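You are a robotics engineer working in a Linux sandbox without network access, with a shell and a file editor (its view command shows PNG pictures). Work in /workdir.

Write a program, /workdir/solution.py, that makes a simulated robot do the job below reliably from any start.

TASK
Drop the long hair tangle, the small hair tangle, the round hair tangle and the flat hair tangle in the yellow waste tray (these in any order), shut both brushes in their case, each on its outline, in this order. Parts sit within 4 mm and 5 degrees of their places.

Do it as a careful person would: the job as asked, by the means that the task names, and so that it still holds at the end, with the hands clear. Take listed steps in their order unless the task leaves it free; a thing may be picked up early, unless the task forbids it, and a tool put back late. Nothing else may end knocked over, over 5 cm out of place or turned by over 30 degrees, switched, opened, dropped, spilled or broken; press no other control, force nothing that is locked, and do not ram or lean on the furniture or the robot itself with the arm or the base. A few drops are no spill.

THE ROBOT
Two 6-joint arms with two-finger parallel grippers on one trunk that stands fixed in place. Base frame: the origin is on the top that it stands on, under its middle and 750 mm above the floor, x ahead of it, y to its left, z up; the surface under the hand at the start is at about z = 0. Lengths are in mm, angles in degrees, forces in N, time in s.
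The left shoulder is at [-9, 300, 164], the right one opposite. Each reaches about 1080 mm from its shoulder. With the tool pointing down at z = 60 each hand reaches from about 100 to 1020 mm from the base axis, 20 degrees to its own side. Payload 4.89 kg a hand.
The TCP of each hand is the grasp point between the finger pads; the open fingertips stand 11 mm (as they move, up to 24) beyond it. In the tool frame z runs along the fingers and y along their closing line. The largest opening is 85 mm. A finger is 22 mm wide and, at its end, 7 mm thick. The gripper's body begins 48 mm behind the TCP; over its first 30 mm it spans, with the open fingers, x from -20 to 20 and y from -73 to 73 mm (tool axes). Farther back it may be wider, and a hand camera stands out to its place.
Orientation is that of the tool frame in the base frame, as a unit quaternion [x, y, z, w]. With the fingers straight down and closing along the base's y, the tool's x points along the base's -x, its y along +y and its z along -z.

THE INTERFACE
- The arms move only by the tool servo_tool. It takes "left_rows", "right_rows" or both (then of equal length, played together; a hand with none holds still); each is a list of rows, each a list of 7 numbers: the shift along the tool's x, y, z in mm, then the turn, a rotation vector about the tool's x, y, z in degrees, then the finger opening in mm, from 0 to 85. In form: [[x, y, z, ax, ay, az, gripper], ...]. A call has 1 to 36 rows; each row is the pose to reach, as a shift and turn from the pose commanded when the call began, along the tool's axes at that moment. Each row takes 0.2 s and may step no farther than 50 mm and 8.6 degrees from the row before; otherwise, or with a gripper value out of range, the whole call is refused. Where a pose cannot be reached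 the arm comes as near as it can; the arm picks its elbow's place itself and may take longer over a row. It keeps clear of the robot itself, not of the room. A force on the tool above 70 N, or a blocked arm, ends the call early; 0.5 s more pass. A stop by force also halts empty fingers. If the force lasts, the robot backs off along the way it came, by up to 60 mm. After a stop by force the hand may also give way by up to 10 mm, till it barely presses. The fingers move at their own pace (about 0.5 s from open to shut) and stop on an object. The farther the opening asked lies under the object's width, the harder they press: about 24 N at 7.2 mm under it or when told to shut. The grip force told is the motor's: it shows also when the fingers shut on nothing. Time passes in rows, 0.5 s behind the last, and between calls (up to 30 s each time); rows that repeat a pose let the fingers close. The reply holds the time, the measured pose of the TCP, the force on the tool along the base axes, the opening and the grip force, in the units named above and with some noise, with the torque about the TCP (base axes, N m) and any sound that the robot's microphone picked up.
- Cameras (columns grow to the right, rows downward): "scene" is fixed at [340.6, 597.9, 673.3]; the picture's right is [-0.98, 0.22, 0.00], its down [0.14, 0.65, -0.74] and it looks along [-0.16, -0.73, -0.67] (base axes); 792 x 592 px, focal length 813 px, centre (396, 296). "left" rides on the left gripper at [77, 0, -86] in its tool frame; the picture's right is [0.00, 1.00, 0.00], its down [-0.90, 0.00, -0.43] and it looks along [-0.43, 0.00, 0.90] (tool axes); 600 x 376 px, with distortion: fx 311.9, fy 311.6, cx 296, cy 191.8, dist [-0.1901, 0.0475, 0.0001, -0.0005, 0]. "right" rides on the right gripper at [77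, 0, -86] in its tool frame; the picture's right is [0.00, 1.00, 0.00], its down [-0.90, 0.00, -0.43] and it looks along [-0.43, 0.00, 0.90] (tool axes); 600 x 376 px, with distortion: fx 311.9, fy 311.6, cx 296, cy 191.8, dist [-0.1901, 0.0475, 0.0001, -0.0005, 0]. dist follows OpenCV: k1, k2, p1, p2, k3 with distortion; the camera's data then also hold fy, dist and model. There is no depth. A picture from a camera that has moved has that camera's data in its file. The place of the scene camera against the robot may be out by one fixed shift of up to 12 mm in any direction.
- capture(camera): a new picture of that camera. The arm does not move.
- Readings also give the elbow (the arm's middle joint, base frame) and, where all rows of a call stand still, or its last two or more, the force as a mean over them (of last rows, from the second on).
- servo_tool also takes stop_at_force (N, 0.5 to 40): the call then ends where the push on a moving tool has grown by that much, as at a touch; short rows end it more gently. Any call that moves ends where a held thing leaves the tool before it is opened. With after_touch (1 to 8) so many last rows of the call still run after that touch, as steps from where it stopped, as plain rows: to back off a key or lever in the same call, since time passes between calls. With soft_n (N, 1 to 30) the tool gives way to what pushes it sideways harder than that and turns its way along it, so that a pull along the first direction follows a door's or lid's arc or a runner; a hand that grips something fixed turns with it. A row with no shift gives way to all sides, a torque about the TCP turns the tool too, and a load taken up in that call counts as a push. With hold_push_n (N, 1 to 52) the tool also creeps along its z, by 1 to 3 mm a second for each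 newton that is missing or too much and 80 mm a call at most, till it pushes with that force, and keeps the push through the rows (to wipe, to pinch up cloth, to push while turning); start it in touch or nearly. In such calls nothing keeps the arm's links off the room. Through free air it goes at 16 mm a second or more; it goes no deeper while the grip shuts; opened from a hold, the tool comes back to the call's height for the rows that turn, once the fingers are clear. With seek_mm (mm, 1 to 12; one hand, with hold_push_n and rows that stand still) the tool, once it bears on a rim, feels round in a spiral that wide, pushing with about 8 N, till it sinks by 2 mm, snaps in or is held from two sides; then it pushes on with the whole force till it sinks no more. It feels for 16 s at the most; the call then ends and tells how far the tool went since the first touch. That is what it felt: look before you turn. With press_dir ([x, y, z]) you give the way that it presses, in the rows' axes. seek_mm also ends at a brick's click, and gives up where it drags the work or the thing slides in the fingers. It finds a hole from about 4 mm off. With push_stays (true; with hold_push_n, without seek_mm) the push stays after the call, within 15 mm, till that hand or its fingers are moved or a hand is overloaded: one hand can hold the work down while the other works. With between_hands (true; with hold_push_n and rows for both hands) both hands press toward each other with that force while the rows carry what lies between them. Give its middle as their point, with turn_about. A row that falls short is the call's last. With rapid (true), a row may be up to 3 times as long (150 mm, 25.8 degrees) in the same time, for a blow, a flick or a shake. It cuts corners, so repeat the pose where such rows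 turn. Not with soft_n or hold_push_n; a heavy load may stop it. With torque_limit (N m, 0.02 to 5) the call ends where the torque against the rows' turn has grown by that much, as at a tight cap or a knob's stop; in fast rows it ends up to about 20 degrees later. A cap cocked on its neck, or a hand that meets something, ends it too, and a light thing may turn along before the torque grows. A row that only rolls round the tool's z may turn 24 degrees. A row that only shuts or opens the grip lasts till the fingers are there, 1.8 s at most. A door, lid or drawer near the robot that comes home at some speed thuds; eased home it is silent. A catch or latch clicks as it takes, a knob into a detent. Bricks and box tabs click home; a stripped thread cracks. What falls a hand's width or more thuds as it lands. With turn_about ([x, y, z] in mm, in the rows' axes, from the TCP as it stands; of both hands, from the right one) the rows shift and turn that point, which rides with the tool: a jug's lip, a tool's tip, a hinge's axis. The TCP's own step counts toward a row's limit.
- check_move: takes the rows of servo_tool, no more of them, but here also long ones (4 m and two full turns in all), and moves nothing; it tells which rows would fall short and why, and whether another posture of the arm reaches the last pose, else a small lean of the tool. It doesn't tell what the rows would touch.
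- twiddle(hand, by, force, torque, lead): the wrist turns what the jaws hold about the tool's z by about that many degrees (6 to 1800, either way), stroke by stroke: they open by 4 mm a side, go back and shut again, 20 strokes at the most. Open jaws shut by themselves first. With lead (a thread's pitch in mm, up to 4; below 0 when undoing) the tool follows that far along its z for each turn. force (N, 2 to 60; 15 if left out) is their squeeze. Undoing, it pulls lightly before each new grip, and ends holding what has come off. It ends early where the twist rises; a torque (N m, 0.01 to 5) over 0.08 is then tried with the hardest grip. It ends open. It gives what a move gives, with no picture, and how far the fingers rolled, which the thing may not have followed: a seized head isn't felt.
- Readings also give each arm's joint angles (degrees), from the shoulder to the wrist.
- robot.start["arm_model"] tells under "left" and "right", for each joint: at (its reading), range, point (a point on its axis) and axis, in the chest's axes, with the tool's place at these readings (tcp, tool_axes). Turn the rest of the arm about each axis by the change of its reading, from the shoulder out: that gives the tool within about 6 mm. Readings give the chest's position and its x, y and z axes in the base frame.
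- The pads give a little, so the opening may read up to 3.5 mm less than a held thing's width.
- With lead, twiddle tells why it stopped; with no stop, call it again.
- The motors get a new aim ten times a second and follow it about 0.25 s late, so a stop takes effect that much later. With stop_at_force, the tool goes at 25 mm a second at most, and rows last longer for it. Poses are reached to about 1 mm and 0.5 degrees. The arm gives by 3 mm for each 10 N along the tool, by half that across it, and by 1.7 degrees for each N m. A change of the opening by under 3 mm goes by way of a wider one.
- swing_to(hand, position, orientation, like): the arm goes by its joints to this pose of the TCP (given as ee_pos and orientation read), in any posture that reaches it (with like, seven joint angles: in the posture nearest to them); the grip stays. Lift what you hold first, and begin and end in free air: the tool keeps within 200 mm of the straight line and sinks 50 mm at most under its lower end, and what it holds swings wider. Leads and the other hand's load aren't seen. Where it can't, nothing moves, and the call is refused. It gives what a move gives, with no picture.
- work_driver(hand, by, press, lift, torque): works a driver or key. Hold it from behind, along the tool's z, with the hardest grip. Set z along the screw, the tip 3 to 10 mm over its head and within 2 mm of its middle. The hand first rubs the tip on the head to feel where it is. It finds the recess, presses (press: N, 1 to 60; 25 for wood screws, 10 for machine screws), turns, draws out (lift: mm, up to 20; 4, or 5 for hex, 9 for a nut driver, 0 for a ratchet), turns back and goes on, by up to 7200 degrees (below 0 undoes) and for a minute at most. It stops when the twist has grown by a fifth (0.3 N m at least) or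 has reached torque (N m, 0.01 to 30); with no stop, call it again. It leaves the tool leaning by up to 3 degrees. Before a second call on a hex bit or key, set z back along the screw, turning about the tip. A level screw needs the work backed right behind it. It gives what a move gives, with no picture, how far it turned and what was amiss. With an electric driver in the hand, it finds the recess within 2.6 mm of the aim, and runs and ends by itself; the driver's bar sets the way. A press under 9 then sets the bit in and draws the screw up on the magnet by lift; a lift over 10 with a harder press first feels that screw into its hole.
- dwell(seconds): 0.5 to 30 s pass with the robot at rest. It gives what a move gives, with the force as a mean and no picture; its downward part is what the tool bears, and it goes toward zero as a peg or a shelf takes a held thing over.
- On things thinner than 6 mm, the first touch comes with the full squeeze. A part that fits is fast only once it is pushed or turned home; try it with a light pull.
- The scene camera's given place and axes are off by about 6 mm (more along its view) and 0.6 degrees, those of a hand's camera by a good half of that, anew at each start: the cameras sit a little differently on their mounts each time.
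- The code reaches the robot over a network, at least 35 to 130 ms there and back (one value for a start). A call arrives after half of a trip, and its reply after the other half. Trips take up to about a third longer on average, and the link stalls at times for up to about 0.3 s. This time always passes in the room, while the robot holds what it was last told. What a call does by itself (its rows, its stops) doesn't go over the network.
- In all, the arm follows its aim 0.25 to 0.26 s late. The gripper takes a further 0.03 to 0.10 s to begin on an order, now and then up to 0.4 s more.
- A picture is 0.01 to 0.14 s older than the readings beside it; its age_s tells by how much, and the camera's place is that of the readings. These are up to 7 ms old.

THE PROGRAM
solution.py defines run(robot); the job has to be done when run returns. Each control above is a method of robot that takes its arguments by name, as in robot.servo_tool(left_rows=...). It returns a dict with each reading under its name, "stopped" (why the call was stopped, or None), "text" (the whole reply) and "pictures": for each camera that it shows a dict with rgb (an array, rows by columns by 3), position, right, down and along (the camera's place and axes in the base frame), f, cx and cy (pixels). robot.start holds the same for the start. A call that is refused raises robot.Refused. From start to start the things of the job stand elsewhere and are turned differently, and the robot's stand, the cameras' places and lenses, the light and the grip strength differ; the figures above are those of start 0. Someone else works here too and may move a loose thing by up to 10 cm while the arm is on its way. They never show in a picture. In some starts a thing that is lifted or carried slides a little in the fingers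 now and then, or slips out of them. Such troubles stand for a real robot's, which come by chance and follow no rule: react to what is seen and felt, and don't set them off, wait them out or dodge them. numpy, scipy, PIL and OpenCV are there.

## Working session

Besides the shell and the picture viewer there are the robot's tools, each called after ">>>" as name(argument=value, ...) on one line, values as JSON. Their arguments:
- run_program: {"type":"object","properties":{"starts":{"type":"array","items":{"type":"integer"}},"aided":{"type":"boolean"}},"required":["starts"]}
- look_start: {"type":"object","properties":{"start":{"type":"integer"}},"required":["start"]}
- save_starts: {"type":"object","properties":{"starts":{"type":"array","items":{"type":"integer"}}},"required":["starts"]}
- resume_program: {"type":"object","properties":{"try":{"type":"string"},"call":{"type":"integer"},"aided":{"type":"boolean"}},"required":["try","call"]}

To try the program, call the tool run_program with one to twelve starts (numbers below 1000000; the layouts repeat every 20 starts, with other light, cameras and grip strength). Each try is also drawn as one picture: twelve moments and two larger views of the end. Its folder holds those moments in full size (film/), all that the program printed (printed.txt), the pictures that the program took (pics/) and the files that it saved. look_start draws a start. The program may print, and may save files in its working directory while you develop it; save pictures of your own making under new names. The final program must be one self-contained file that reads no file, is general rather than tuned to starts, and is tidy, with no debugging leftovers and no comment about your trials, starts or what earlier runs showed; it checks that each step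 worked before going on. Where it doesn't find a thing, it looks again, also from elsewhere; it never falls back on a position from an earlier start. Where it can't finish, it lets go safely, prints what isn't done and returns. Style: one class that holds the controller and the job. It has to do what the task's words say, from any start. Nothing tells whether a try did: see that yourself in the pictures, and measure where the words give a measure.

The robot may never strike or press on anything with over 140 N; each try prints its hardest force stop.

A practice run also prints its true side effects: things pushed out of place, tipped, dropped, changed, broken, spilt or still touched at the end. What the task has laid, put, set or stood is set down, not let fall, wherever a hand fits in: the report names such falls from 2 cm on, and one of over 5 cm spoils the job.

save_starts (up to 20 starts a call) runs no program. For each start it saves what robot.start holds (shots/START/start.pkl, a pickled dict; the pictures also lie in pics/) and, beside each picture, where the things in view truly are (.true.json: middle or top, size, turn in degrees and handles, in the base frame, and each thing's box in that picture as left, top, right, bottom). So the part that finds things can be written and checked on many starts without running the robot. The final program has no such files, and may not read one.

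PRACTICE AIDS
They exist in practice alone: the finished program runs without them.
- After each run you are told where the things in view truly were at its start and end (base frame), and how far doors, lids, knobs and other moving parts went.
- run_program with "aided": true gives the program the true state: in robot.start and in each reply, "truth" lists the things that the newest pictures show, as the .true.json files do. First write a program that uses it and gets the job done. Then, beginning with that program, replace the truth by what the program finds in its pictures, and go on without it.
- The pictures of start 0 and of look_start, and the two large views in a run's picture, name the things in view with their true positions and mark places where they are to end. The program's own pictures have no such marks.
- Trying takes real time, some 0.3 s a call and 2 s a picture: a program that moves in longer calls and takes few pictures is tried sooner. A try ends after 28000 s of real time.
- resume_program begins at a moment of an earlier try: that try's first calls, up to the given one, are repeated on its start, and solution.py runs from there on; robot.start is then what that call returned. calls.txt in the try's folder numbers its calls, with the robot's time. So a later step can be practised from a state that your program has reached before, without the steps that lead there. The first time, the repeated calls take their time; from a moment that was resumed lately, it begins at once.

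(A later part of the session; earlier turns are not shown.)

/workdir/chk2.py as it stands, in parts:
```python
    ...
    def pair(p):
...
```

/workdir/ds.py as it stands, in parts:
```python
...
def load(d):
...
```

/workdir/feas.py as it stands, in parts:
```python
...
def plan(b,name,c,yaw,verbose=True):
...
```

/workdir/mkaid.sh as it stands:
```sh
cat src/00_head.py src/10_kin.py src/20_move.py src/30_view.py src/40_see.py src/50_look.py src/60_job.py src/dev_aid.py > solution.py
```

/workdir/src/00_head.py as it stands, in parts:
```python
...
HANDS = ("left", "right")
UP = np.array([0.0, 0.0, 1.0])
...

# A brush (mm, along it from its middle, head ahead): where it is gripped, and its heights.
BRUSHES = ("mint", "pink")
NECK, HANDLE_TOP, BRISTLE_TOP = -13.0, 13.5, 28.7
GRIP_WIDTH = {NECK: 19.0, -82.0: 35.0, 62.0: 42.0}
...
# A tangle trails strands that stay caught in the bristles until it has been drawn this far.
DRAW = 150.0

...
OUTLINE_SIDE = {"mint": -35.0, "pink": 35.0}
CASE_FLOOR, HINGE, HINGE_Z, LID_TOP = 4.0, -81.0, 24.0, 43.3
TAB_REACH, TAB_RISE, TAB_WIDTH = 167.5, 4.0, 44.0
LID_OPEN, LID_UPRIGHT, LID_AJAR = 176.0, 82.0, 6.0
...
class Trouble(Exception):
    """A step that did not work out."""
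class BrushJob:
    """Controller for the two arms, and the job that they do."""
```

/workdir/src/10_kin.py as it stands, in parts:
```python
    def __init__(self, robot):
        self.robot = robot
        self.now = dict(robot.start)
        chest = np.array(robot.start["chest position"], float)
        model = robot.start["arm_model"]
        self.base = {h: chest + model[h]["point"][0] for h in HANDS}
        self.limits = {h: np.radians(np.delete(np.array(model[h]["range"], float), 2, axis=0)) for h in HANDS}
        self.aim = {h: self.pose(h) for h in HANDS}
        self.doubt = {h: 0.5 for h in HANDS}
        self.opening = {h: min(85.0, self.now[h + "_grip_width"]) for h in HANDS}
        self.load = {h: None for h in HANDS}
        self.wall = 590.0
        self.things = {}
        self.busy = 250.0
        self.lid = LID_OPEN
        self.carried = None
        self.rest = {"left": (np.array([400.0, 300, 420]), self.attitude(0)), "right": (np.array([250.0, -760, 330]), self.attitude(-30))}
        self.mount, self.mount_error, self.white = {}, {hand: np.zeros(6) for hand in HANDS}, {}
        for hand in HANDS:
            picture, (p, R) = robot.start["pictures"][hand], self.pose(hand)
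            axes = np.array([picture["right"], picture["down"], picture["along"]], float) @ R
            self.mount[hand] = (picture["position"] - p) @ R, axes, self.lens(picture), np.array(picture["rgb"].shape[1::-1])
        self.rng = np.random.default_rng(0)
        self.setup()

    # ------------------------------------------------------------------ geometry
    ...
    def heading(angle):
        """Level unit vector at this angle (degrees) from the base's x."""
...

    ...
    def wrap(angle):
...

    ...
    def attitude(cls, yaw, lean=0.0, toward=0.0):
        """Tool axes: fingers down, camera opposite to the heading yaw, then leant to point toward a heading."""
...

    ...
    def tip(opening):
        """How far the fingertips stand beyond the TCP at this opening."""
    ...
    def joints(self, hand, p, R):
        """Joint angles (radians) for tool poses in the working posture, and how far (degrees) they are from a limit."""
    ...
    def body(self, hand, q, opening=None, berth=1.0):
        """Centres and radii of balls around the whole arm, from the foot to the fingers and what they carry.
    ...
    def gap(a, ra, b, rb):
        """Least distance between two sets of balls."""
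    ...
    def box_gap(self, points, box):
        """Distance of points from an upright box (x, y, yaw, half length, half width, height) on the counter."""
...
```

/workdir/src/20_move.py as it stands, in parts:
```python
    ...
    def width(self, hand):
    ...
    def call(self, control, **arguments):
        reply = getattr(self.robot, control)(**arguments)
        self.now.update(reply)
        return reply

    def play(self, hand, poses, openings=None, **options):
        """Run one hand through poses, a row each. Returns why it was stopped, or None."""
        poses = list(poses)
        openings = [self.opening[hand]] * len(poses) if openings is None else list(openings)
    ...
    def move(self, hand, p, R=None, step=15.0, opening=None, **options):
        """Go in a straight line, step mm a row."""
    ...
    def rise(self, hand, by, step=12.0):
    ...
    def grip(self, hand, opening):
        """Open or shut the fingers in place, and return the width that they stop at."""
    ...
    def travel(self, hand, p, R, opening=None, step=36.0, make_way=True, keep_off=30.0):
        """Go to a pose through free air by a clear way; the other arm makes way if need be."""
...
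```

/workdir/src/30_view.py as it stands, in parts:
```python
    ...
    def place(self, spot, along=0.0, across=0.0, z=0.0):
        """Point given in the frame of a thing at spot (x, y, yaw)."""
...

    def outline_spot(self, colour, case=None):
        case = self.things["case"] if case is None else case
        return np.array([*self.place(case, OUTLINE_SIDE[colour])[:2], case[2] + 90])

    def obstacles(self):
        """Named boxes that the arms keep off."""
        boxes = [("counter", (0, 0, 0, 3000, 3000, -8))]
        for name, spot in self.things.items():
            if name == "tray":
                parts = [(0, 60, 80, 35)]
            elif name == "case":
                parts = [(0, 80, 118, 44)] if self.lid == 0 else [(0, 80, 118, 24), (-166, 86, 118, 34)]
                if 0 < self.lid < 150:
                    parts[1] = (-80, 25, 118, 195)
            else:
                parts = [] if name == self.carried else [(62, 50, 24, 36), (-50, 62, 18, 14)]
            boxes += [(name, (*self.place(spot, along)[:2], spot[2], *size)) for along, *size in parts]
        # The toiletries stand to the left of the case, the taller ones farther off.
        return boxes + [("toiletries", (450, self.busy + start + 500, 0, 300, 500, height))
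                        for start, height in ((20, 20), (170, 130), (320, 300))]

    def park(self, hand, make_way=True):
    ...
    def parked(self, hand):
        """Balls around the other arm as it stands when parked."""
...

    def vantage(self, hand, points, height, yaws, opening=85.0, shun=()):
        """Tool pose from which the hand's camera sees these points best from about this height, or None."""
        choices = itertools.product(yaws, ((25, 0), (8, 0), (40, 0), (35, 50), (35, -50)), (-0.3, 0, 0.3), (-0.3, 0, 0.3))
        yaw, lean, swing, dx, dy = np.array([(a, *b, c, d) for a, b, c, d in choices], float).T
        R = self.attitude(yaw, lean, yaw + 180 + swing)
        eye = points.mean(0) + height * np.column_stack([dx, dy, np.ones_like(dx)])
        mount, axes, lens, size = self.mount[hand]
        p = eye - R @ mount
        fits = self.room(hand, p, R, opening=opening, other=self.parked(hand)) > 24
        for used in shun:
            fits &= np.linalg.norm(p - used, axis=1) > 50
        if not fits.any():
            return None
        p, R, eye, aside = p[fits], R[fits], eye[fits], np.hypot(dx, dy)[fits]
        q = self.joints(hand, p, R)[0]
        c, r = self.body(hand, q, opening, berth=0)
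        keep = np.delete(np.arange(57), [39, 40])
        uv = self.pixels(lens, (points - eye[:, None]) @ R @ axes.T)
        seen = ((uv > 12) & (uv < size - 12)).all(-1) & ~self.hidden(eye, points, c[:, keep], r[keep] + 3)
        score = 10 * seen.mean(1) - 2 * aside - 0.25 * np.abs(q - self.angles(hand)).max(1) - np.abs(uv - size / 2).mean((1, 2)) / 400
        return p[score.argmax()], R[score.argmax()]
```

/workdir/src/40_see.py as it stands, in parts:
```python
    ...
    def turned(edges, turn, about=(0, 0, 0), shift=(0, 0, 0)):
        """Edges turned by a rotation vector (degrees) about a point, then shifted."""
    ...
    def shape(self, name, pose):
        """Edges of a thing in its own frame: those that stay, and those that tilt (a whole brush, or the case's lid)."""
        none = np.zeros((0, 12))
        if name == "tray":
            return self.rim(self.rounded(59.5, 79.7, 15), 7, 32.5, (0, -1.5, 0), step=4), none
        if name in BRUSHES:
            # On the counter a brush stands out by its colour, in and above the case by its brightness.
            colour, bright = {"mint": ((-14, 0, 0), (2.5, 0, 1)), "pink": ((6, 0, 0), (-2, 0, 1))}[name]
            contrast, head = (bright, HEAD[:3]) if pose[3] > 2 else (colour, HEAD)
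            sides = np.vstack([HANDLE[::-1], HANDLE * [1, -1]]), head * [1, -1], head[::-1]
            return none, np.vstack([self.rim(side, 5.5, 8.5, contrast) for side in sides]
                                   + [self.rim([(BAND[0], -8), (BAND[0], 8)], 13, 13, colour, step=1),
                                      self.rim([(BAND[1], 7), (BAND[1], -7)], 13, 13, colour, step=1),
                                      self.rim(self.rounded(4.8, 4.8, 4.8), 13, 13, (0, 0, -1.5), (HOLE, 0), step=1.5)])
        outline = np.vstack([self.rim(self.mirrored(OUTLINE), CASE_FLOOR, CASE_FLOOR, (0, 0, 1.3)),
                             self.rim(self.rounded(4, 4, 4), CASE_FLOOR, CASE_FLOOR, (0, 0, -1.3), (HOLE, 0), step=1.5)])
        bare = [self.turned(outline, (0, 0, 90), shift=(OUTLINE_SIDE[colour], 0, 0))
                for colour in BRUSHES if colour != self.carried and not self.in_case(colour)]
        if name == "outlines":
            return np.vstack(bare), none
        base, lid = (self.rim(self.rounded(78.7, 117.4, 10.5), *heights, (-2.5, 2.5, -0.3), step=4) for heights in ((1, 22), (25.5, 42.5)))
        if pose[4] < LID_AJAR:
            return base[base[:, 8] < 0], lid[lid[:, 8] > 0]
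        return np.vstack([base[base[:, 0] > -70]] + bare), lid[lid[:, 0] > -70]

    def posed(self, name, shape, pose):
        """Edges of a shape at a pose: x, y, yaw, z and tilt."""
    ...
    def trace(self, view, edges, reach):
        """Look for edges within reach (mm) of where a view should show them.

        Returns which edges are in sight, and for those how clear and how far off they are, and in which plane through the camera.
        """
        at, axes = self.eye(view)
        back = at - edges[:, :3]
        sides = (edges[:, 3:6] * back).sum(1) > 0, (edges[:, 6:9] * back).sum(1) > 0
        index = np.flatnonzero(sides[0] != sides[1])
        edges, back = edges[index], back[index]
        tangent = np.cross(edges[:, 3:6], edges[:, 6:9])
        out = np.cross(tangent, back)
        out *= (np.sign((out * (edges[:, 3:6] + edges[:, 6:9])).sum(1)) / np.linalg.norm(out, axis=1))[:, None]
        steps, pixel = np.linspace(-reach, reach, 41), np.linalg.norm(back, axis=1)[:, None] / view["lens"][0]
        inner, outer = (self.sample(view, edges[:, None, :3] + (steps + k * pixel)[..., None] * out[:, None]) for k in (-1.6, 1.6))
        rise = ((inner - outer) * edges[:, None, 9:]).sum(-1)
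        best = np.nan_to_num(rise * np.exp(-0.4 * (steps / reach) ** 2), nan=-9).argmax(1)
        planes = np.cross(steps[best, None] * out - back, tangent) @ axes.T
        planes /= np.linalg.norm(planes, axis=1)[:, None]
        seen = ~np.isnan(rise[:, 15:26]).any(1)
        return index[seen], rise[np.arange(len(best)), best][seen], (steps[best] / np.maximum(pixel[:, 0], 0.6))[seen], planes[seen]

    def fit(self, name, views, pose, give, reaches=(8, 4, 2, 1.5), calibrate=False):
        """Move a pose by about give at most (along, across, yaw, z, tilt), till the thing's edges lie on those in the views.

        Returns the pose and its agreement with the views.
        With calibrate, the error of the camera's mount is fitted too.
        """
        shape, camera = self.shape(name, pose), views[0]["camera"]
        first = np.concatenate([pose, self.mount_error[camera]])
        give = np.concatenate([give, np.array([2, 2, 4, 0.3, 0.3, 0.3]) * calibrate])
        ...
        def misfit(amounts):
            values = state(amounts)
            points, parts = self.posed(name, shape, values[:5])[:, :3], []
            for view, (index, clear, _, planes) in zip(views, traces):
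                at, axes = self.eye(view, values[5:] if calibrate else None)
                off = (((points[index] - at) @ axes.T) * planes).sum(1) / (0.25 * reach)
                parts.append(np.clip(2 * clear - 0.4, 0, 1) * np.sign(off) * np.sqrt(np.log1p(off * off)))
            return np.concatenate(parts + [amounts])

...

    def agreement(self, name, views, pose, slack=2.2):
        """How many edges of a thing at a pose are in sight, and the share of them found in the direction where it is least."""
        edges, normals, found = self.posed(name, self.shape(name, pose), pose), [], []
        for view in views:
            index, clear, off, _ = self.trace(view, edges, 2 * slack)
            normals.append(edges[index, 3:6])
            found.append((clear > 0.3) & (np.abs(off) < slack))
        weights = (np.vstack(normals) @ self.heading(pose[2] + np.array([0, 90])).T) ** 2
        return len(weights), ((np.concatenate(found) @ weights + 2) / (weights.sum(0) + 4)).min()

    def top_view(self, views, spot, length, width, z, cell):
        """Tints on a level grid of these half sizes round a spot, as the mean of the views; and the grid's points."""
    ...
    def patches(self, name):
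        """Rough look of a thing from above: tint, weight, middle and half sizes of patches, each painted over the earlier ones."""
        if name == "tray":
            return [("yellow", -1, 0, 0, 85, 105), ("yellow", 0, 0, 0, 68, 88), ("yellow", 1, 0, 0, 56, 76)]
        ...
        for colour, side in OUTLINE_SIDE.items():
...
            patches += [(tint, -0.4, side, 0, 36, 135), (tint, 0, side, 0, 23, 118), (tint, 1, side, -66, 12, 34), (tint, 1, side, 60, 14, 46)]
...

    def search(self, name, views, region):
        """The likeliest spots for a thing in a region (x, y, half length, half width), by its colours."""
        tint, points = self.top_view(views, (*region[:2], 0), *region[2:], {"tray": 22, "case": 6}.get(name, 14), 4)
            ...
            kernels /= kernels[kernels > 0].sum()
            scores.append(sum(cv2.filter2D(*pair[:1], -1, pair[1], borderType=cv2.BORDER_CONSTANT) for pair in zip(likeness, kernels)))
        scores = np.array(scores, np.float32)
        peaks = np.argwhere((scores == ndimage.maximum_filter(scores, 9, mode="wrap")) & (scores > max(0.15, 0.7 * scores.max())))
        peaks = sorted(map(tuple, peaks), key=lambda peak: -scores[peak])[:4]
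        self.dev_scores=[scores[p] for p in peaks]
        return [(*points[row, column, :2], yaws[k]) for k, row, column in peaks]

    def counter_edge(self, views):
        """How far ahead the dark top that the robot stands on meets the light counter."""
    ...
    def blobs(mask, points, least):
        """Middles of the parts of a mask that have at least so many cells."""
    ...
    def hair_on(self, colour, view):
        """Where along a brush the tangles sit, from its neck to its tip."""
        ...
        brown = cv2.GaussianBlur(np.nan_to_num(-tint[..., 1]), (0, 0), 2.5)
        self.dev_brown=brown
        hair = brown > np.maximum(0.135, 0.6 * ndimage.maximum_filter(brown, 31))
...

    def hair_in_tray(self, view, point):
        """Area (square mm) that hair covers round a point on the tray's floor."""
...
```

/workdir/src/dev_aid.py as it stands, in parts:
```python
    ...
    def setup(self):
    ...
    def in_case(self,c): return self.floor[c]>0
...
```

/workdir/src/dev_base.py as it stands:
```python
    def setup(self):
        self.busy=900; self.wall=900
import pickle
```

View /workdir/v/a.png

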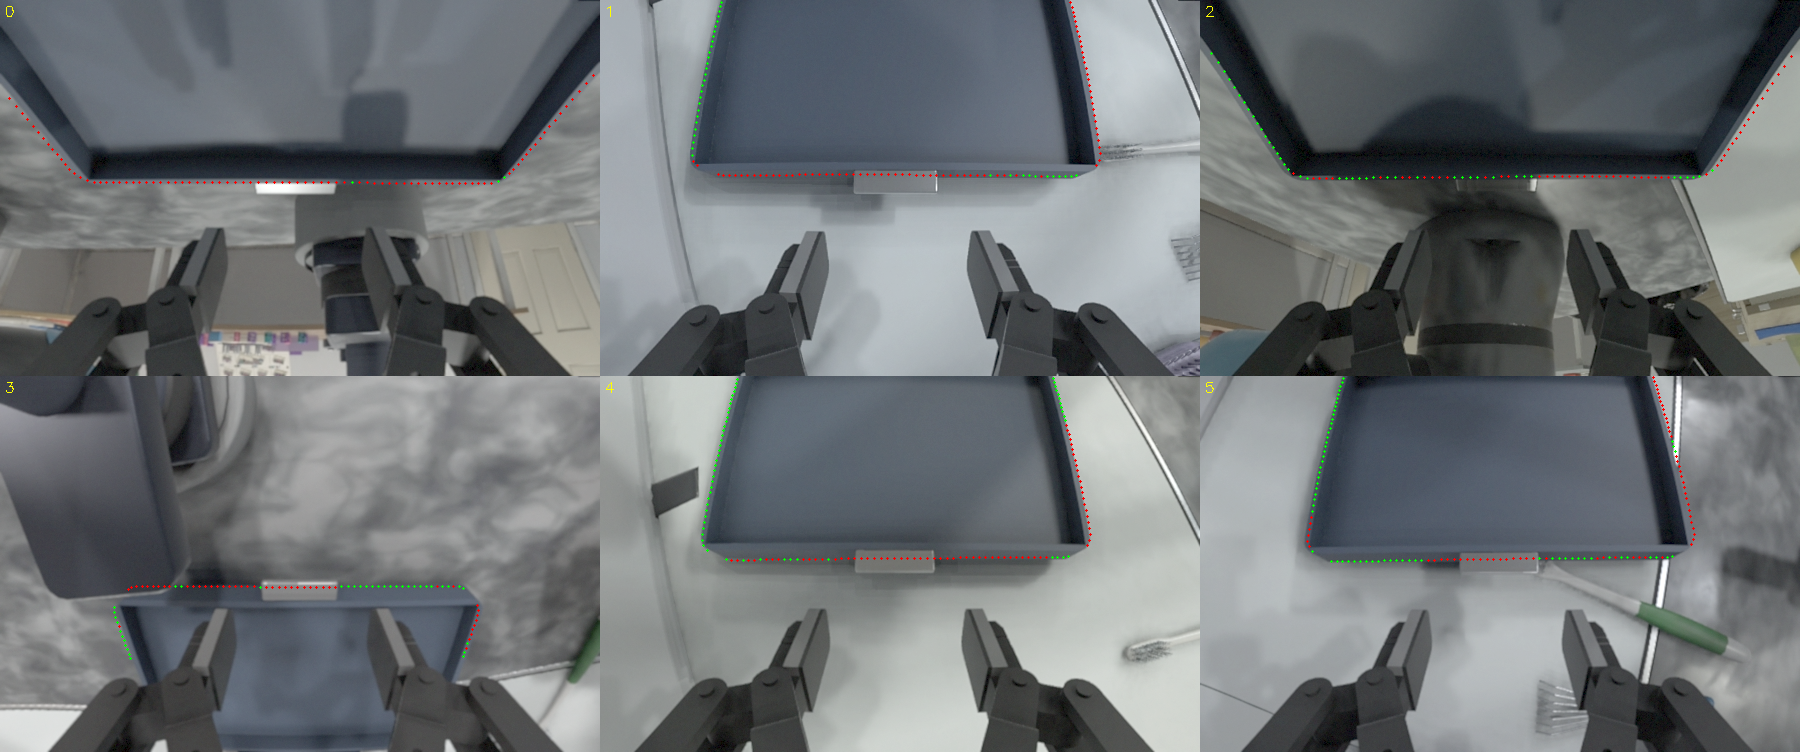

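```bash
cd /workdir && cp -r src src_aided && cp solution.py solution_aided.py && python3 - <<'E'
s=open('src/40_see.py').read()
s=s.replace('''        bare = [self.turned(outline, (0, 0, 90), shift=(OUTLINE_SIDE[colour], 0, 0))
                for colour in BRUSHES if colour != self.carried and not self.in_case(colour)]
        if name == "outlines":
            return np.vstack(bare), none
''','''        inside = [self.turned(outline, (0, 0, 90), shift=(OUTLINE_SIDE[colour], 0, 0)) for colour in BRUSHES if self.bare(colour)]
        if name == "outlines":
            return np.vstack(inside), none
        inside += [self.posed(colour, self.shape(colour, seat), seat) for colour, seat in self.seats.items() if pose[4] > 70]
''').replace('''        return np.vstack([base[base[:, 0] > -70]] + bare), lid[lid[:, 0] > -70]''','''        return none if name == "lid" else np.vstack([base[base[:, 0] > -70]] + inside), lid[lid[:, 0] > -70]''')
s=s.replace("(steps[best] / np.maximum(pixel[:, 0], 0.6))[seen]","steps[best][seen]")
s=s.replace("slack=2.2","slack=1.8").replace("/ (0.25 * reach)","/ (0.5 + 0.25 * reach)").replace("reaches=(8, 4, 2, 1.5)","reaches=(8, 4, 3, 2.5)")
s=s.replace('tint = colour if self.in_case(colour) else colour + " outline"','tint = colour if colour in self.seats else colour + " outline"')
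s=s.replace("        self.dev_scores=[scores[p] for p in peaks]\n","").replace("        self.dev_brown=brown\n","")
s=s.replace('''def search(self, name, views, region):
        """The likeliest spots for a thing''','''def search(self, name, views, region, least):
        """The likeliest spots for a thing''').replace("max(0.15, 0.7 * scores.max())","max(least, 0.7 * scores.max())")
s=s.replace("cv2.filter2D(*pair[:1], -1, pair[1], borderType=cv2.BORDER_CONSTANT) for pair in zip(likeness, kernels)","cv2.filter2D(like, -1, kernel, borderType=cv2.BORDER_CONSTANT) for like, kernel in zip(likeness, kernels)")
s=s.replace('''        return sorted(float((point - self.place(spot)) @ self.heading(spot[2])) for point in self.blobs(hair, points, 25))''','''        alongs = np.sort([(point - self.place(spot)) @ self.heading(spot[2]) for point in self.blobs(hair, points, 25)])
        return [group.mean() for group in np.split(alongs, np.flatnonzero(np.diff(alongs) > 16) + 1) if len(group)]''')
s=s.replace('''    def hair_in_tray(''','''    def loose_hair(self, view, near):
        """Tangles that lie round a point, but neither in the tray nor on the head of a brush; the nearest first."""
        tint, points = self.top_view([view], (*near[:2], 0), 160, 160, 5, 1)
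        brown, light = (cv2.GaussianBlur(np.nan_to_num(part), (0, 0), 2) for part in (-tint[..., 1], tint[..., 2]))
        dark = cv2.morphologyEx(light, cv2.MORPH_BLACKHAT, np.ones((61, 61), np.uint8))
        hair = (brown > 0.09) & (dark > 0.25) & (points[..., 0] < self.wall - 30) & (points[..., 1] < self.busy)
        heads = [(*self.place(self.things[colour], 64)[:2], self.things[colour][2], 56, 24, 40) for colour in BRUSHES]
        for box in heads + [(*self.things["tray"][:3], 72, 92, 40)]:
            hair &= self.box_gap(points, box) > 0
        return sorted(self.blobs(hair, points, 30), key=lambda point: np.linalg.norm(point[:2] - near[:2]))

    def hair_in_tray(''')
open('src/40_see.py','w').write(s)

s=open('src/30_view.py').read()
a=s.index('    def outline_spot('); b=s.index('    def obstacles(')
s=s[:a]+'''    def relative(self, pose, spot):
        """A pose (x, y, yaw, z, tilt) in the frame of a thing at spot."""
        off = self.place(pose) - self.place(spot)
        return np.array([off @ self.heading(spot[2]), off @ self.heading(spot[2] + 90), self.wrap(pose[2] - spot[2]), *pose[3:]])

    def outline_pose(self, colour):
        case = self.things["case"]
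        return np.array([*self.place(case, OUTLINE_SIDE[colour])[:2], case[2] + 90, CASE_FLOOR, 0.0])

    def bare(self, colour):
        """Whether a brush's outline is free to be seen."""
        if colour in self.seats or colour == self.carried:
            return False
        return np.linalg.norm((self.things[colour] - self.outline_pose(colour))[:2]) > 25

    @property
    def lid(self):
        return self.things["case"][4] if "case" in self.things else LID_OPEN

'''+s[b:]
s=s.replace('''                parts = [(0, 80, 118, 44)] if self.lid == 0 else [(0, 80, 118, 24), (-166, 86, 118, 34)]
                if 0 < self.lid < 150:
                    parts[1] = (-80, 25, 118, 195)
''','''                a = np.radians(self.lid)
                lid = HINGE + 84 * np.cos(a) - 10 * np.sin(a), 86 * abs(np.cos(a)) + 14 * np.sin(a), 118
                parts = [(0, 80, 118, 33 if self.seats else 24), (*lid, 24 + 170 * np.sin(a) + 20 * max(np.cos(a), 0))]
''').replace("[(62, 50, 24, 36), (-50, 62, 18, 14)]","[(62, 50, 24, spot[3] + 36), (-50, 62, 18, spot[3] + 14)]")
s=s.replace('''opening=85.0, shun=()):
        """Tool pose from which the hand's camera sees these points best from about this height, or None."""''','''shun=(), slant=(0, 0)):
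        """Tool pose from which a hand's camera sees points best, about this high and at this slant (x, y) above them."""
        opening = self.viewing_grip(hand)''')
s=s.replace("        if not fits.any():\n            return None\n        p, R, eye, aside = p[fits], R[fits], eye[fits], np.hypot(dx, dy)[fits]","""        if not fits.any():
            raise Trouble(f"the {hand} hand finds no place to look from")
        p, R, eye, aside = p[fits], R[fits], eye[fits], np.hypot(dx - slant[0], dy - slant[1])[fits]""")
s=s.replace('''        return p[score.argmax()], R[score.argmax()]
''','''        return p[score.argmax()], R[score.argmax()]

    def viewing_grip(self, hand):
        """The fingers open out of the camera's way, unless they pinch hair."""
        return 0.0 if hand == "right" and self.pinching else 85.0

    def look(self, hand, points, height, yaws, **wishes):
        """Take a hand's camera to where it sees these points, and return the view."""
        self.travel(hand, *self.vantage(hand, points, height, yaws, **wishes), self.viewing_grip(hand))
        return self.snap(hand)
''')
open('src/30_view.py','w').write(s)

s=open('src/20_move.py').read()
s=s.replace('''        reply = getattr(self.robot, control)(**arguments)
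        self.now.update(reply)
''','''        try:
            reply = getattr(self.robot, control)(**arguments)
        except self.robot.Refused as refusal:
            raise Trouble(f"{control} was refused: {refusal}") from refusal
        self.now.update(reply)
        self.clicked = self.clicked or "click" in str(reply.get("heard"))
''')
open('src/20_move.py','w').write(s)

s=open('src/10_kin.py').read()
s=s.replace('''        self.wall = 590.0
        self.things = {}
        self.busy = 250.0
        self.lid = LID_OPEN
        self.carried = None
''','''        # Poses (x, y, yaw, z, tilt) of the loose things, the case's tilt being its lid's; and those of brushes in the case.
        self.things, self.seats = {}, {}
        self.wall, self.busy = 590.0, 250.0
        self.carried, self.pinching, self.clicked = None, False, False
        self.binned, self.lost_near, self.setbacks = 0, [], 0
''').replace("        self.setup()\n","")
open('src/10_kin.py','w').write(s)
s=open('src/00_head.py').read()
s=s.replace("DRAW = 150.0","TANGLES, DRAW = 4, 150.0")
open('src/00_head.py','w').write(s)
E
cat > src/50_look.py <<'E'
    # ------------------------------------------------------------------ looking

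    def survey(self):
        """Find all things roughly, from high above; where one is missing, look again from other places."""
        views, missing = [], [name for name in ("case", "tray", *BRUSHES) if name not in self.seats]
        if self.lid < 70:
            missing.remove("case")
        for stations, yaws in (((("left", 60), ("right", -620), ("right", -300)), (0,)),
                               ((("left", 250), ("left", -120), ("right", -780), ("right", -460), ("right", -150)), (-50, 50))):
            for hand, y in stations:
                self.park(HANDS[hand == "left"], hand == "right")
                points = np.array([(x, y + dy, 0.0) for x in (120, 300, 480, 560) for dy in (-300, -100, 100, 300)])
                views.append(self.look(hand, points, 480, yaws))
            self.wall = self.counter_edge(views) + COUNTER_DEPTH
            for name in list(missing):
                spots = self.search(name, views, (330, -280, 330, 720), 0.45)
                if spots:
                    missing.remove(name)
                    guess, known = self.guess(name, spots[0]), self.things.get(name)
                    if known is None or np.abs(guess - known)[:3].max() > 12:
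                        self.things[name] = guess
            if not missing:
                break
        else:
            raise Trouble("could not find: " + ", ".join(missing))
        # The toiletries begin beyond the case and its open lid.
        self.busy = self.place(self.things["case"], [80, 80, -250, -250], [118, -118, 118, -118])[:, 1].max()
        return views

    def guess(self, name, spot):
        """Pose of a thing at a spot, with its yaw as near as may be to the one it had."""
        x, y, yaw = spot
        if name in self.things:
            turn = 180 if name == "tray" else 360
            yaw -= turn * np.round((yaw - self.things[name][2]) / turn)
        inside = name in BRUSHES and "case" in self.things and self.box_gap(self.place(spot), (*self.things["case"][:3], 60, 30, 1)) < 0
        return np.array([x, y, yaw, CASE_FLOOR * inside, self.lid * (name == "case")], float)

    def calibrate(self, hand):
        """Measure how a hand's camera sits on its mount, from the outlines in the case seen from three sides."""
        self.mount_error[hand] = np.zeros(6)
        self.inspect("case", hand, rough=True)
        case = self.things["case"]
        points = self.place(case, *np.array(list(itertools.product((-50, 0, 50), (-100, 20, 60, 105)))).T, CASE_FLOOR)
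        views = [self.look(hand, points, height, yaws, slant=slant) for yaws, height, slant in
                 (((-80, -60), 200, (0, 0.3)), ((0,), 260, (-0.3, 0)), ((80, 60), 200, (0.3, -0.3)))]
        pose, count, share = self.fit("outlines", views, case, (10, 10, 5, 0, 0), (10, 6, 3, 2, 1.5, 1.5), calibrate=True)
        if count < 600 or share < 0.75:
            raise Trouble(f"the outlines do not match the pictures of the {hand} camera")
        self.things["case"] = pose
        self.park(hand)

    def trials(self, name, view):
        """Poses at which a thing may be in a view, and their give: first where it was, then wherever its colours are."""
        known = self.things[name]
        yield known, (6, 6, 4, 0, 4 * (name == "case" and LID_AJAR < known[4] < LID_OPEN))
        for spot in self.search(name, [view], (*known[:2], 300, 300), 0.15) + [known[:3]]:
            guess = self.guess(name, spot)
            yield guess, (8, 8, 5, 0, 0)
            if name in BRUSHES:
                yield guess + (0, 0, 0, 8, 0), (8, 8, 5, 10, 8)
            elif name == "case" and len(self.seats) == len(BRUSHES):
                poses = [np.append(guess[:4], angle) for angle in np.arange(0, LID_OPEN + 1, 4)]
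                yield max(poses, key=lambda pose: self.agreement("lid", [view], pose, 6)[1]), (8, 8, 5, 0, 5)

    def locate(self, name, view, rough=False):
        """Find a thing in a view, near where it was. Returns whether it was found."""
        best = (0.0, None)
        for guess, give in self.trials(name, view):
            pose, count, share = self.fit(name, [view], guess, give, (12, 8, 4, 3, 2.5))
            share = self.agreement(name, [view], pose, 3.5)[1] if rough else share
            share *= min(count / 80, 1) * (0.85 if give[3] else 1)
            best = max(best, (share, pose), key=lambda fit: fit[0])
            if share > 0.68:
                break
        if best[0] > 0.5:
            self.things[name] = best[1]
        return best[0] > 0.5

    def inspect(self, name, hand="right", rough=False):
        """Look at a thing from close above it; once more if it has moved, and from elsewhere if it is not found."""
        shun = []
        for _ in range(4):
            spot = self.things[name]
            if name in BRUSHES:
                points, height = self.place(spot, np.linspace(-114, 122, 12), 0, spot[3] + np.linspace(10, 34, 12)), 205
            else:
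                points = self.place(spot, *np.array(list(itertools.product((-65, 0, 65), (-100, -50, 0, 50, 100)))).T, 15)
                height = 330 if name == "case" and len(self.seats) == len(BRUSHES) else 240
            view = self.look(hand, points, height + 70 * len(shun), spot[2] + np.array([0, 90, 180, -90]), shun=shun)
            if not self.locate(name, view, rough):
                shun.append(self.aim[hand][0])
            elif np.abs(self.things[name] - spot)[:3].max() < 20:
                return view
            if len(shun) == 2:
                break
        raise Trouble(f"lost sight of the {name}")

    def unmoved(self, name, view):
        """Whether a view shows a thing (or the case's lid) where it is taken to be, or too little of it to tell."""
        count, share = self.agreement(name, [view], self.things["case" if name == "lid" else name], 4.5)
        return count < 30 or share > 0.42

    def confirm(self, name, view):
        if not self.unmoved(name, view):
            raise Trouble(f"the {name} is not where it was")

E
python3 - <<'E'
s=open('/workdir/src/00_head.py').read()
s=s.replace('''
# A brush (mm''','''# From the counter's front edge to the wall (mm).
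COUNTER_DEPTH = 400.0

# A brush (mm''')
open('/workdir/src/00_head.py','w').write(s)
E
cat > src/60_job.py <<'E'
    # ------------------------------------------------------------------ carrying a brush

    def brush_frame(self, pose):
        """Origin and axes of a brush at a pose."""
        R = Rotation.from_euler("ZY", (pose[2], -pose[4]), degrees=True).as_matrix()
        return self.place(pose, NECK, 0, pose[3] + 7) - R @ (NECK, 0, 7), R

    def grip_pose(self, pose, flip, lean, along):
        """Tool pose with the fingertips on both sides of a brush at a pose."""
        (origin, axes), R = self.brush_frame(pose), self.attitude(flip, lean, 0)
        tips = np.array([along, 0, 1.8 + 11 * abs(np.sin(np.radians(lean)))])
        return origin + axes @ (tips - self.tip(GRIP_WIDTH[along]) * R[:, 2]), axes @ R

    def choose_grip(self, colour, goal, alongs=(NECK,)):
        """Hand, camera side, lean and place with which a brush can be both gripped and laid at goal, or None."""
        best = (-np.inf, None)
        for hand, flip, lean, along in itertools.product(HANDS, (0, 180), (0, 12, -12, 25, -25), alongs):
            rooms = []
            for pose in (self.things[colour], goal):
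                p, R = self.grip_pose(pose, flip, lean, along)
                touch = (colour, "counter", "case") if pose[3] > 2 else (colour, "counter")
                rooms.append(self.room(hand, p + np.linspace(0, 90, 3)[:, None] * UP, R, opening=GRIP_WIDTH[along] + 16,
                                       touch=touch, other=self.parked(hand)).min())
            score = min(*rooms, 22) - 0.2 * abs(lean) - 12 * (flip > 0) - (hand == "left") + self.rng.uniform(0, 5 * self.setbacks)
            if min(rooms) > 3 and score > best[0]:
                best = score, (hand, flip, lean, along)
        return best[1]

    def take_hold(self, colour, hand, *grip):
        """Shut a hand on a brush where it lies."""
        width, (p, R) = GRIP_WIDTH[grip[-1]], self.grip_pose(self.things[colour], *grip)
        self.travel(hand, p + 90 * UP, R, 70)
        view = self.snap(hand)
        pose, count, share = self.fit(colour, [view], self.things[colour], (3, 3, 2, 0, 0))
        if count > 100 and share > 0.6:
            self.things[colour] = pose
        self.confirm(colour, view)
        p, R = self.grip_pose(self.things[colour], *grip)
        self.move(hand, p + 36 * UP, R, opening=width + 16)
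        if self.move(hand, p, step=5, stop_at_force=6) and self.aim[hand][0][2] > p[2] + 3:
            raise Trouble(f"the fingers met something above the {colour} brush")
        if not width - 6 < self.grip(hand, 0) < width + 10:
            raise Trouble(f"missed the {colour} brush")
        origin, axes = self.brush_frame(self.things[colour])
        self.carried, self.picked_at = colour, (p, R)
        self.load[hand] = np.array([[*(origin + axes @ (a, 0, z) - p) @ R, r]
                                    for a, z, r in ((-95, 12, 16), (-55, 12, 16), (35, 18, 21), (65, 18, 21), (93, 18, 21))])

    def let_go(self, hand):
        """Open the fingers off a brush that lies on something, and lift the hand."""
        self.grip(hand, self.width(hand) + 12)
        self.carried, self.load[hand] = None, None
        self.rise(hand, 70)

    def landing_pose(self, hand, view, goal, grip):
        """Tool pose that lays the carried brush at goal, allowing for how far the view shows it to have slid in the fingers."""
        (p, R), (now, axes) = self.grip_pose(goal, *grip), self.pose(hand)
        expected = goal + (*(now - p)[:2], Rotation.from_matrix(axes @ R.T).as_rotvec(degrees=True)[2], (now - p)[2], 0)
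        fits = [self.fit(self.carried, [view], expected + (*self.heading(goal[2])[:2] * slide, 0, 0, tilt), (4, 1, 0.7, 4, 5))
                for slide, tilt in ((0, 0), (-10, 0), (10, 0), (0, -10), (0, 10))] if grip[0] == 0 else []
        pose, count, share = max(fits, key=lambda fit: fit[2] * min(fit[1] / 80, 1), default=(expected, 0, 0))
        if count < 50 or share < 0.55:
            return p, R
        (origin, frame), (target, target_frame) = self.brush_frame(pose), self.brush_frame(goal)
        return target + target_frame @ frame.T @ (now - origin), target_frame @ frame.T @ axes

    def carry(self, colour, goal, choice):
        """Take a brush to a goal in the case or on the counter, and set it down there."""
        hand, *grip = choice
        self.take_hold(colour, *choice)
        self.rise(hand, 48, step=8)
        for _ in range(3):
            if self.width(hand) < 10:
                raise Trouble(f"the {colour} brush slipped from the fingers")
            p, R = self.grip_pose(goal, *grip)
            self.travel(hand, p + 46 * UP, R, step=28)
            if goal[3]:
                view = self.snap(hand)
                self.confirm("case", view)
                p, R = self.landing_pose(hand, view, goal, grip)
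            self.move(hand, p + 27 * UP, R, step=6)
            self.move(hand, p - 4 * UP, step=3, stop_at_force=3)
            if self.width(hand) > 10 and (self.pose(hand)[0][2] < p[2] + 4.5 or not goal[3]):
                self.things[colour] = goal
                return self.let_go(hand)
            self.rise(hand, p[2] + 46 - self.aim[hand][0][2], step=8)
        raise Trouble(f"the {colour} brush does not go down into its place")

    def space_around(self, colour, spot):
        """Distances of a brush at spot from each other thing, and the least one of fingers at its neck."""
        along = np.linspace(-100, 100, 21)
        brush, fingers = self.place(spot, along), self.place(spot, [NECK - 9, NECK + 9] * 2, [-25, -25, 25, 25])
        others = [box for name, box in self.obstacles() if name not in (colour, "counter")]
        gaps = np.array([self.box_gap(brush, box) for box in others] + [self.wall - brush[:, 0]])
        half_width = np.interp(along, [-70, -20, 0, 20], [18, 10, 10, 24])
        return (gaps - half_width).min(1), min(self.box_gap(fingers, box).min() for box in others)

    def hemmed_in(self, colour):
        brush, fingers = self.space_around(colour, self.things[colour])
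        return self.things[colour][3] < 2 and (brush.min() < -1 or fingers < 8)

    def slide_clear(self, colour):
        """Slide a brush out from under the lid, or from close beside another thing."""
        here = self.things[colour]
        now, options = self.space_around(colour, here)[0], []
        for way, far in itertools.product(range(0, 360, 20), (30, 55, 80)):
            steps = [here + k * far * np.append(self.heading(way), (0, 0)) for k in (0.25, 0.5, 0.75, 1)]
            spaces = [self.space_around(colour, spot) for spot in steps]
            if all((brush >= np.minimum(now - 2, 5)).all() for brush, _ in spaces) and steps[-1][0] > here[0] - 20:
                options.append((min(spaces[-1][0].min(), spaces[-1][1], 25) - 0.05 * far, steps[-1]))
        for _, goal in sorted(options, key=lambda option: -option[0])[:12]:
            choice = self.choose_grip(colour, goal, tuple(GRIP_WIDTH))
            if choice:
                self.take_hold(colour, *choice)
                self.move(choice[0], self.grip_pose(goal, *choice[1:])[0], step=5, stop_at_force=8)
                self.things[colour] = goal
                return self.let_go(choice[0])
        raise Trouble(f"found no way to slide the {colour} brush clear")

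    def free_spots(self, colour):
        """Poses on the counter where a brush would lie clear of everything, the nearest first."""
        here, spots = self.things[colour], []
        for x, y, yaw in itertools.product(np.arange(self.wall - 330, self.wall - 90, 25), np.arange(-650, self.busy, 25),
                                           (0, 25, -25, -50, -80, 50)):
            if x + 100 * np.cos(np.radians(yaw)) < self.wall - 90 and self.space_around(colour, (x, y, yaw))[0].min() > 26:
                spots.append((np.hypot(x - here[0], y - here[1]) + abs(self.wrap(yaw - here[2])), (x, y, yaw, 0, 0)))
        return [np.array(spot, float) for _, spot in sorted(spots)]

    def lay_elsewhere(self, colour, suits):
        """Lay a brush on the nearest free place that suits the next step."""
        here = self.things[colour]
        for spot in self.free_spots(colour):
            self.things[colour] = spot
            workable = suits()
            self.things[colour] = here
            choice = workable and self.choose_grip(colour, spot)
            if choice:
                return self.carry(colour, spot, choice)
        raise Trouble(f"found no better place for the {colour} brush")

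    # ------------------------------------------------------------------ the hair

    def pinch_pose(self, point, yaw):
        """Tool pose with the shut fingertips at a point."""
        return point + self.tip(0) * UP, self.attitude(yaw)

    def hold_pose(self, spot, along, lean, toward):
        """Tool pose in which the lower edge of the shut fingertips bears on the handle of a brush at spot."""
        R = self.attitude(toward + 180, lean, toward)
        return self.place(spot, along, 0, HANDLE_TOP) - self.tip(0) * R[..., 2] + 11 * R[..., 0], R

    def plan_pluck(self, colour, along, need=10.0):
        """How the left hand holds a brush down and how the right one is turned to pinch at along, or None."""
        spot, touch = self.things[colour], (colour, "counter")
        holds = np.array(list(itertools.product((-80, -64, -48), (18, 30, 42), range(-180, 180, 15))), float)
        p, R = self.hold_pose(spot, *holds.T)
        room = np.minimum(self.room("left", p, R, opening=0, touch=touch, other=False),
                          self.room("left", p + 60 * UP, R, opening=0, other=False))
        fits = room > need
        if spot[3] > 2 or not fits.any():
            return None
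        holds, room = holds[fits], room[fits]
        left = [self.body("left", self.joints("left", p[fits] + rise * UP, R[fits])[0], 0) for rise in (0, 60)]
        awkward = 0.12 * holds[:, 1] + 6 * np.abs(np.cos(np.radians(holds[:, 2] - spot[2]))) + 0.08 * np.abs(holds[:, 0] + 64)
        awkward += self.rng.uniform(0, 6 * self.setbacks, len(holds))
        best = (-np.inf, None)
        for turn in (0, 180, 18, -18, 162, -162):
            p, R = self.pinch_pose(self.place(spot, along, 0, BRISTLE_TOP), spot[2] + turn)
            p = p + np.linspace(0, DRAW, 3)[:, None] * UP
            own = self.room("right", p, R, opening=50, touch=touch, other=False).min()
            right, radii = self.body("right", self.joints("right", p, R)[0], 50)
            apart = np.min([self.gap(*left[0], balls, radii) for balls in right]
                           + [self.gap(*left[1], balls, radii) for balls in right[1:]], axis=0)
            score = np.minimum(np.minimum(apart, own), 32) + np.minimum(room, 16) - awkward - 4 * (turn % 180 != 0)
            score[np.minimum(apart, own) < need] = -np.inf
            if score.max() > best[0]:
                best = score.max(), (holds[score.argmax()], turn)
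        return best[1]

    def hold_down(self, colour, hold):
        """Press the handle of a brush onto the counter with the left hand, while the right camera watches the brush."""
        p, R = self.hold_pose(self.things[colour], *hold)
        self.travel("left", p + 60 * UP, R, 0, keep_off=8)
        self.confirm(colour, self.snap("right"))
        self.move("left", p + 5 * UP, R, step=12)
        self.play("left", [(p + 5 * UP, R)] * 8, hold_push_n=12, press_dir=[float(v) for v in -UP @ R], push_stays=True)
        if abs(self.pose("left")[0][2] - p[2]) > 4:
            raise Trouble(f"the left hand did not come to rest on the handle of the {colour} brush")

    def pinch(self, p, R, draw):
        """Pinch hair with the right hand at a pose, or on what it meets above that, and draw it up."""
        self.move("right", p + 14 * UP, R, opening=50, stop_at_force=8)
        if self.move("right", p, step=5, stop_at_force=8):
            self.rise("right", 3)
        self.grip("right", 0)
        self.pinching = True
        self.lost_near.append(p)
        self.rise("right", 40, step=4)
        self.rise("right", p[2] + draw - self.aim["right"][0][2], step=8)

    def pluck(self, colour, along):
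        """Pull one tangle off a brush."""
        (hold, turn), spot = self.plan_pluck(colour, along), self.things[colour]
        p, R = self.pinch_pose(self.place(spot, along, 0, BRISTLE_TOP - 0.5), spot[2] + turn)
        self.travel("right", p + 75 * UP, R, 50)
        self.hold_down(colour, hold)
        if np.linalg.norm(self.aim["right"][0] - p) > 85:
            self.travel("right", p + 75 * UP, R, 50, make_way=False)
        self.pinch(p, R, DRAW)
        self.rise("left", 50)
        self.park("left")

    def drop_pose(self):
        """The next bare point of the tray's floor, and the tool pose with the fingertips low over it."""
        tray, options = self.things["tray"], []
        point = self.place(tray, *[(22, 34), (-22, -34), (-22, 34), (22, -34)][self.binned % 4], 20)
        for turn, lean, toward in itertools.product((0, 180, 90, -90), (0, 15, 30), range(0, 360, 45)):
            R = self.attitude(tray[2] + turn, lean, toward)
            p = point - self.tip(0) * R[:, 2]
            room = self.room("right", p + np.array([[0], [110]]) * UP, R, opening=26, touch=("tray", "counter")).min()
            effort = np.abs(self.joints("right", p, R)[0] - self.angles("right")).max()
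            options.append((min(room, 12) - 0.2 * lean - effort, room, p, R))
        _, room, p, R = max(options, key=lambda option: option[0])
        if room < 0:
            raise Trouble("the right hand cannot reach into the tray")
        return point, p, R

    def discard(self):
        """Let go of the pinched tangle in the tray, and see whether it lies there."""
        _, p, R = self.drop_pose()
        self.travel("right", p + 110 * UP, R, step=28)
        if not self.locate("tray", self.snap("right")):
            self.inspect("tray")
        point, p, R = self.drop_pose()
        self.travel("right", p + 60 * UP, R, step=28)
        if self.move("right", p, step=8, stop_at_force=8) and self.aim["right"][0][2] > p[2] + 8:
            raise Trouble("the fingers met something above the tray")
        self.grip("right", 26)
        self.pinching = False
        self.rise("right", 110, step=20)
        if self.hair_in_tray(self.snap("right"), point) > 45 or self.hair_in_tray(self.inspect("tray"), point) > 45:
            self.binned += 1
            self.lost_near.pop()
        else:
            self.lost_near.append((self.lost_near[-1] + point) / 2)
            self.lost_near.append(point)

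    def clean(self, colour):
        """Take the tangles off a brush to the tray, one by one."""
        for _ in range(10):
            if self.pinching:
                self.discard()
            hair = self.hair_on(colour, self.inspect(colour))
            if not hair:
                return
            if self.hemmed_in(colour):
                self.slide_clear(colour)
            elif all(self.plan_pluck(colour, along) for along in hair):
                self.pluck(colour, hair[-1])
            else:
                self.lay_elsewhere(colour, lambda: all(self.plan_pluck(colour, along, 15) for along in hair))
        raise Trouble(f"there is still hair on the {colour} brush")

    def loose_tangle(self, near):
        """Look for a tangle that has dropped near a point, and then at it from straight above. Returns where it is, or None."""
        for height, spread in ((300, 130), (180, 30)):
            points = np.array([(near[0] + dx, near[1] + dy, 0) for dx in (-spread, 0, spread) for dy in (-spread, 0, spread)])
            found = self.loose_hair(self.look("right", points, height, (0, 90, -90, 180)), near)
            if not found:
                return None
            near = found[0]
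        return near

    def gather(self):
        """Pick up tangles that have dropped on their way to the tray."""
        for _ in range(12):
            if self.pinching:
                self.discard()
            if self.binned >= TANGLES or not self.lost_near:
                return
            point = self.loose_tangle(self.lost_near.pop())
            if point is not None:
                under = [name for name, box in self.obstacles() if self.box_gap(point, box) < 15]
                poses = [self.pinch_pose(point * (1, 1, 0) + 0.5 * UP, yaw) for yaw in range(-90, 270, 30)]
                p, R = max(poses, key=lambda pose: min(self.room("right", *pose, opening=50, touch=under), 20) + self.rng.uniform(0, 4))
                self.travel("right", p + 75 * UP, R, 50)
                self.pinch(p, R, 75)

    def clear_hair(self):
        """Bring all tangles to the tray. One that drops may land on a brush, so those are looked at again after a search."""
        for _ in range(3):
            before = self.binned
            for colour in BRUSHES:
                self.attempt(self.clean, colour)
            self.attempt(self.gather)
            if self.binned >= TANGLES or self.binned == before:
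                return

    # ------------------------------------------------------------------ stowing

    def stow(self, colour):
        """Lay a brush on its outline, and again if it is not well on it."""
        def choose():
            return self.choose_grip(colour, self.outline_pose(colour))

        for _ in range(6):
            view = self.inspect(colour)
            if not self.bare(colour):
                self.locate("case", view)
                along, across, yaw, z, tilt = self.relative(self.things[colour], self.outline_pose(colour))
                if np.hypot(along, across) < 2.6 and abs(yaw) < 3 and z < CASE_FLOOR + 3 and abs(tilt) < 3:
                    self.seats[colour] = self.relative(self.things.pop(colour), self.things["case"])
                    return
            if self.hemmed_in(colour):
                self.slide_clear(colour)
            elif choose():
                self.inspect("case", choose()[0])
                if choose():
                    self.carry(colour, self.outline_pose(colour), choose())
            else:
                self.lay_elsewhere(colour, choose)
        raise Trouble(f"the {colour} brush does not lie on its outline")

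    # ------------------------------------------------------------------ the lid

    def tab_pose(self, angle, lean, flip, corner):
        """Tool pose that has the lid's tab in one corner of the fingertips, so that they clear the lid's wall.

        The fingers lean to point toward the latch side; corner is 1 for the one on the latch side, else -1.
        """
        case, a = self.things["case"], np.radians(angle)
        tab = self.place(case, HINGE + TAB_REACH * np.cos(a) - TAB_RISE * np.sin(a), 0,
                         HINGE_Z + TAB_REACH * np.sin(a) + TAB_RISE * np.cos(a))
        R = self.attitude(case[2] + 180, lean, case[2])
        p = tab - (self.tip(TAB_WIDTH) - 4.2) * R[..., 2] - corner * 7.0 * R[..., 0]
        return p, R * ([-1, -1, 1] if flip else [1, 1, 1])

    def plan_swing(self, hand, flip, corner, angles):
        """Cost and leans of the swing through these lid angles that leaves room and lets the tab turn least in the fingers."""
        leans = np.arange(-56.0, 38, 2)
        p, R = self.tab_pose(*np.meshgrid(angles, leans, indexing="ij"), flip, corner)
        how = dict(opening=56, touch=("case", "counter"), other=self.parked(hand))
        room = np.array([self.room(hand, *poses, **how) for poses in zip(p, R)])
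        for k in (0, -1):
            room[k] = np.minimum(room[k], self.room(hand, p[k] - 50 * R[k, ..., 2], R[k], **how))
        slant, (least, most) = 90 + leans - angles[:, None], {1: (-120, -10), -1: (14, 84)}[corner]
        cost = np.where((room > 4) & (slant >= least) & (slant <= most), 0.2 * np.maximum(16 - room, 0), np.inf)
        cost += 0.02 * np.maximum(np.abs(leans) - 36, 0)
        q, turn = self.joints(hand, p, R)[0], leans[:, None] - leans
        total, came_from = cost[0] + 0.5 * np.abs(q[0] - self.angles(hand)).max(1), []
        for k in range(1, len(angles)):
            smooth = (np.abs(turn) <= 4) & (np.abs(q[k][:, None] - q[k - 1]).max(-1) < 0.25)
            options = total + np.where(smooth, 0.05 * (turn - angles[k] + angles[k - 1]) ** 2, np.inf)
            came_from.append(options.argmin(1))
            total = options.min(1) + cost[k]
        path = [total.argmin()]
        for choice in came_from[::-1]:
            path.append(choice[path[-1]])
        return total.min() + self.rng.uniform(0, 3 * self.setbacks), ndimage.uniform_filter1d(leans[path[::-1]], 3, mode="nearest")

    def swing_lid(self, corner, ends):
        """Pinch the lid's tab lightly and lead it to the first of these angles that a hand can follow."""
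        for end in ends:
            angles = np.linspace(self.lid, end, 32)
            plans = [(*self.plan_swing(*way, corner, angles), *way) for way in itertools.product(HANDS, (False, True))]
            cost, leans, hand, flip = min(plans, key=lambda plan: plan[0])
            if np.isfinite(cost):
                break
        else:
            raise Trouble("no hand can follow the lid")
        self.park(HANDS[hand == "left"])
        p, R = self.tab_pose(self.lid, leans[0], flip, corner)
        self.travel(hand, p - 50 * R[:, 2], R, 58)
        self.confirm("lid", self.snap(hand))
        self.move(hand, p - 14 * R[:, 2], R)
        self.move(hand, p, step=4, stop_at_force=5)
        caught = self.grip(hand, TAB_WIDTH - 3) > TAB_WIDTH - 1.8
        if caught:
            self.clicked = False
            self.play(hand, zip(*self.tab_pose(angles, leans, flip, corner)))
            self.things["case"][4] = end if end == LID_UPRIGHT else 0
        self.grip(hand, 56)
        self.move(hand, self.aim[hand][0] - 50 * self.aim[hand][1][:, 2])
        if not caught:
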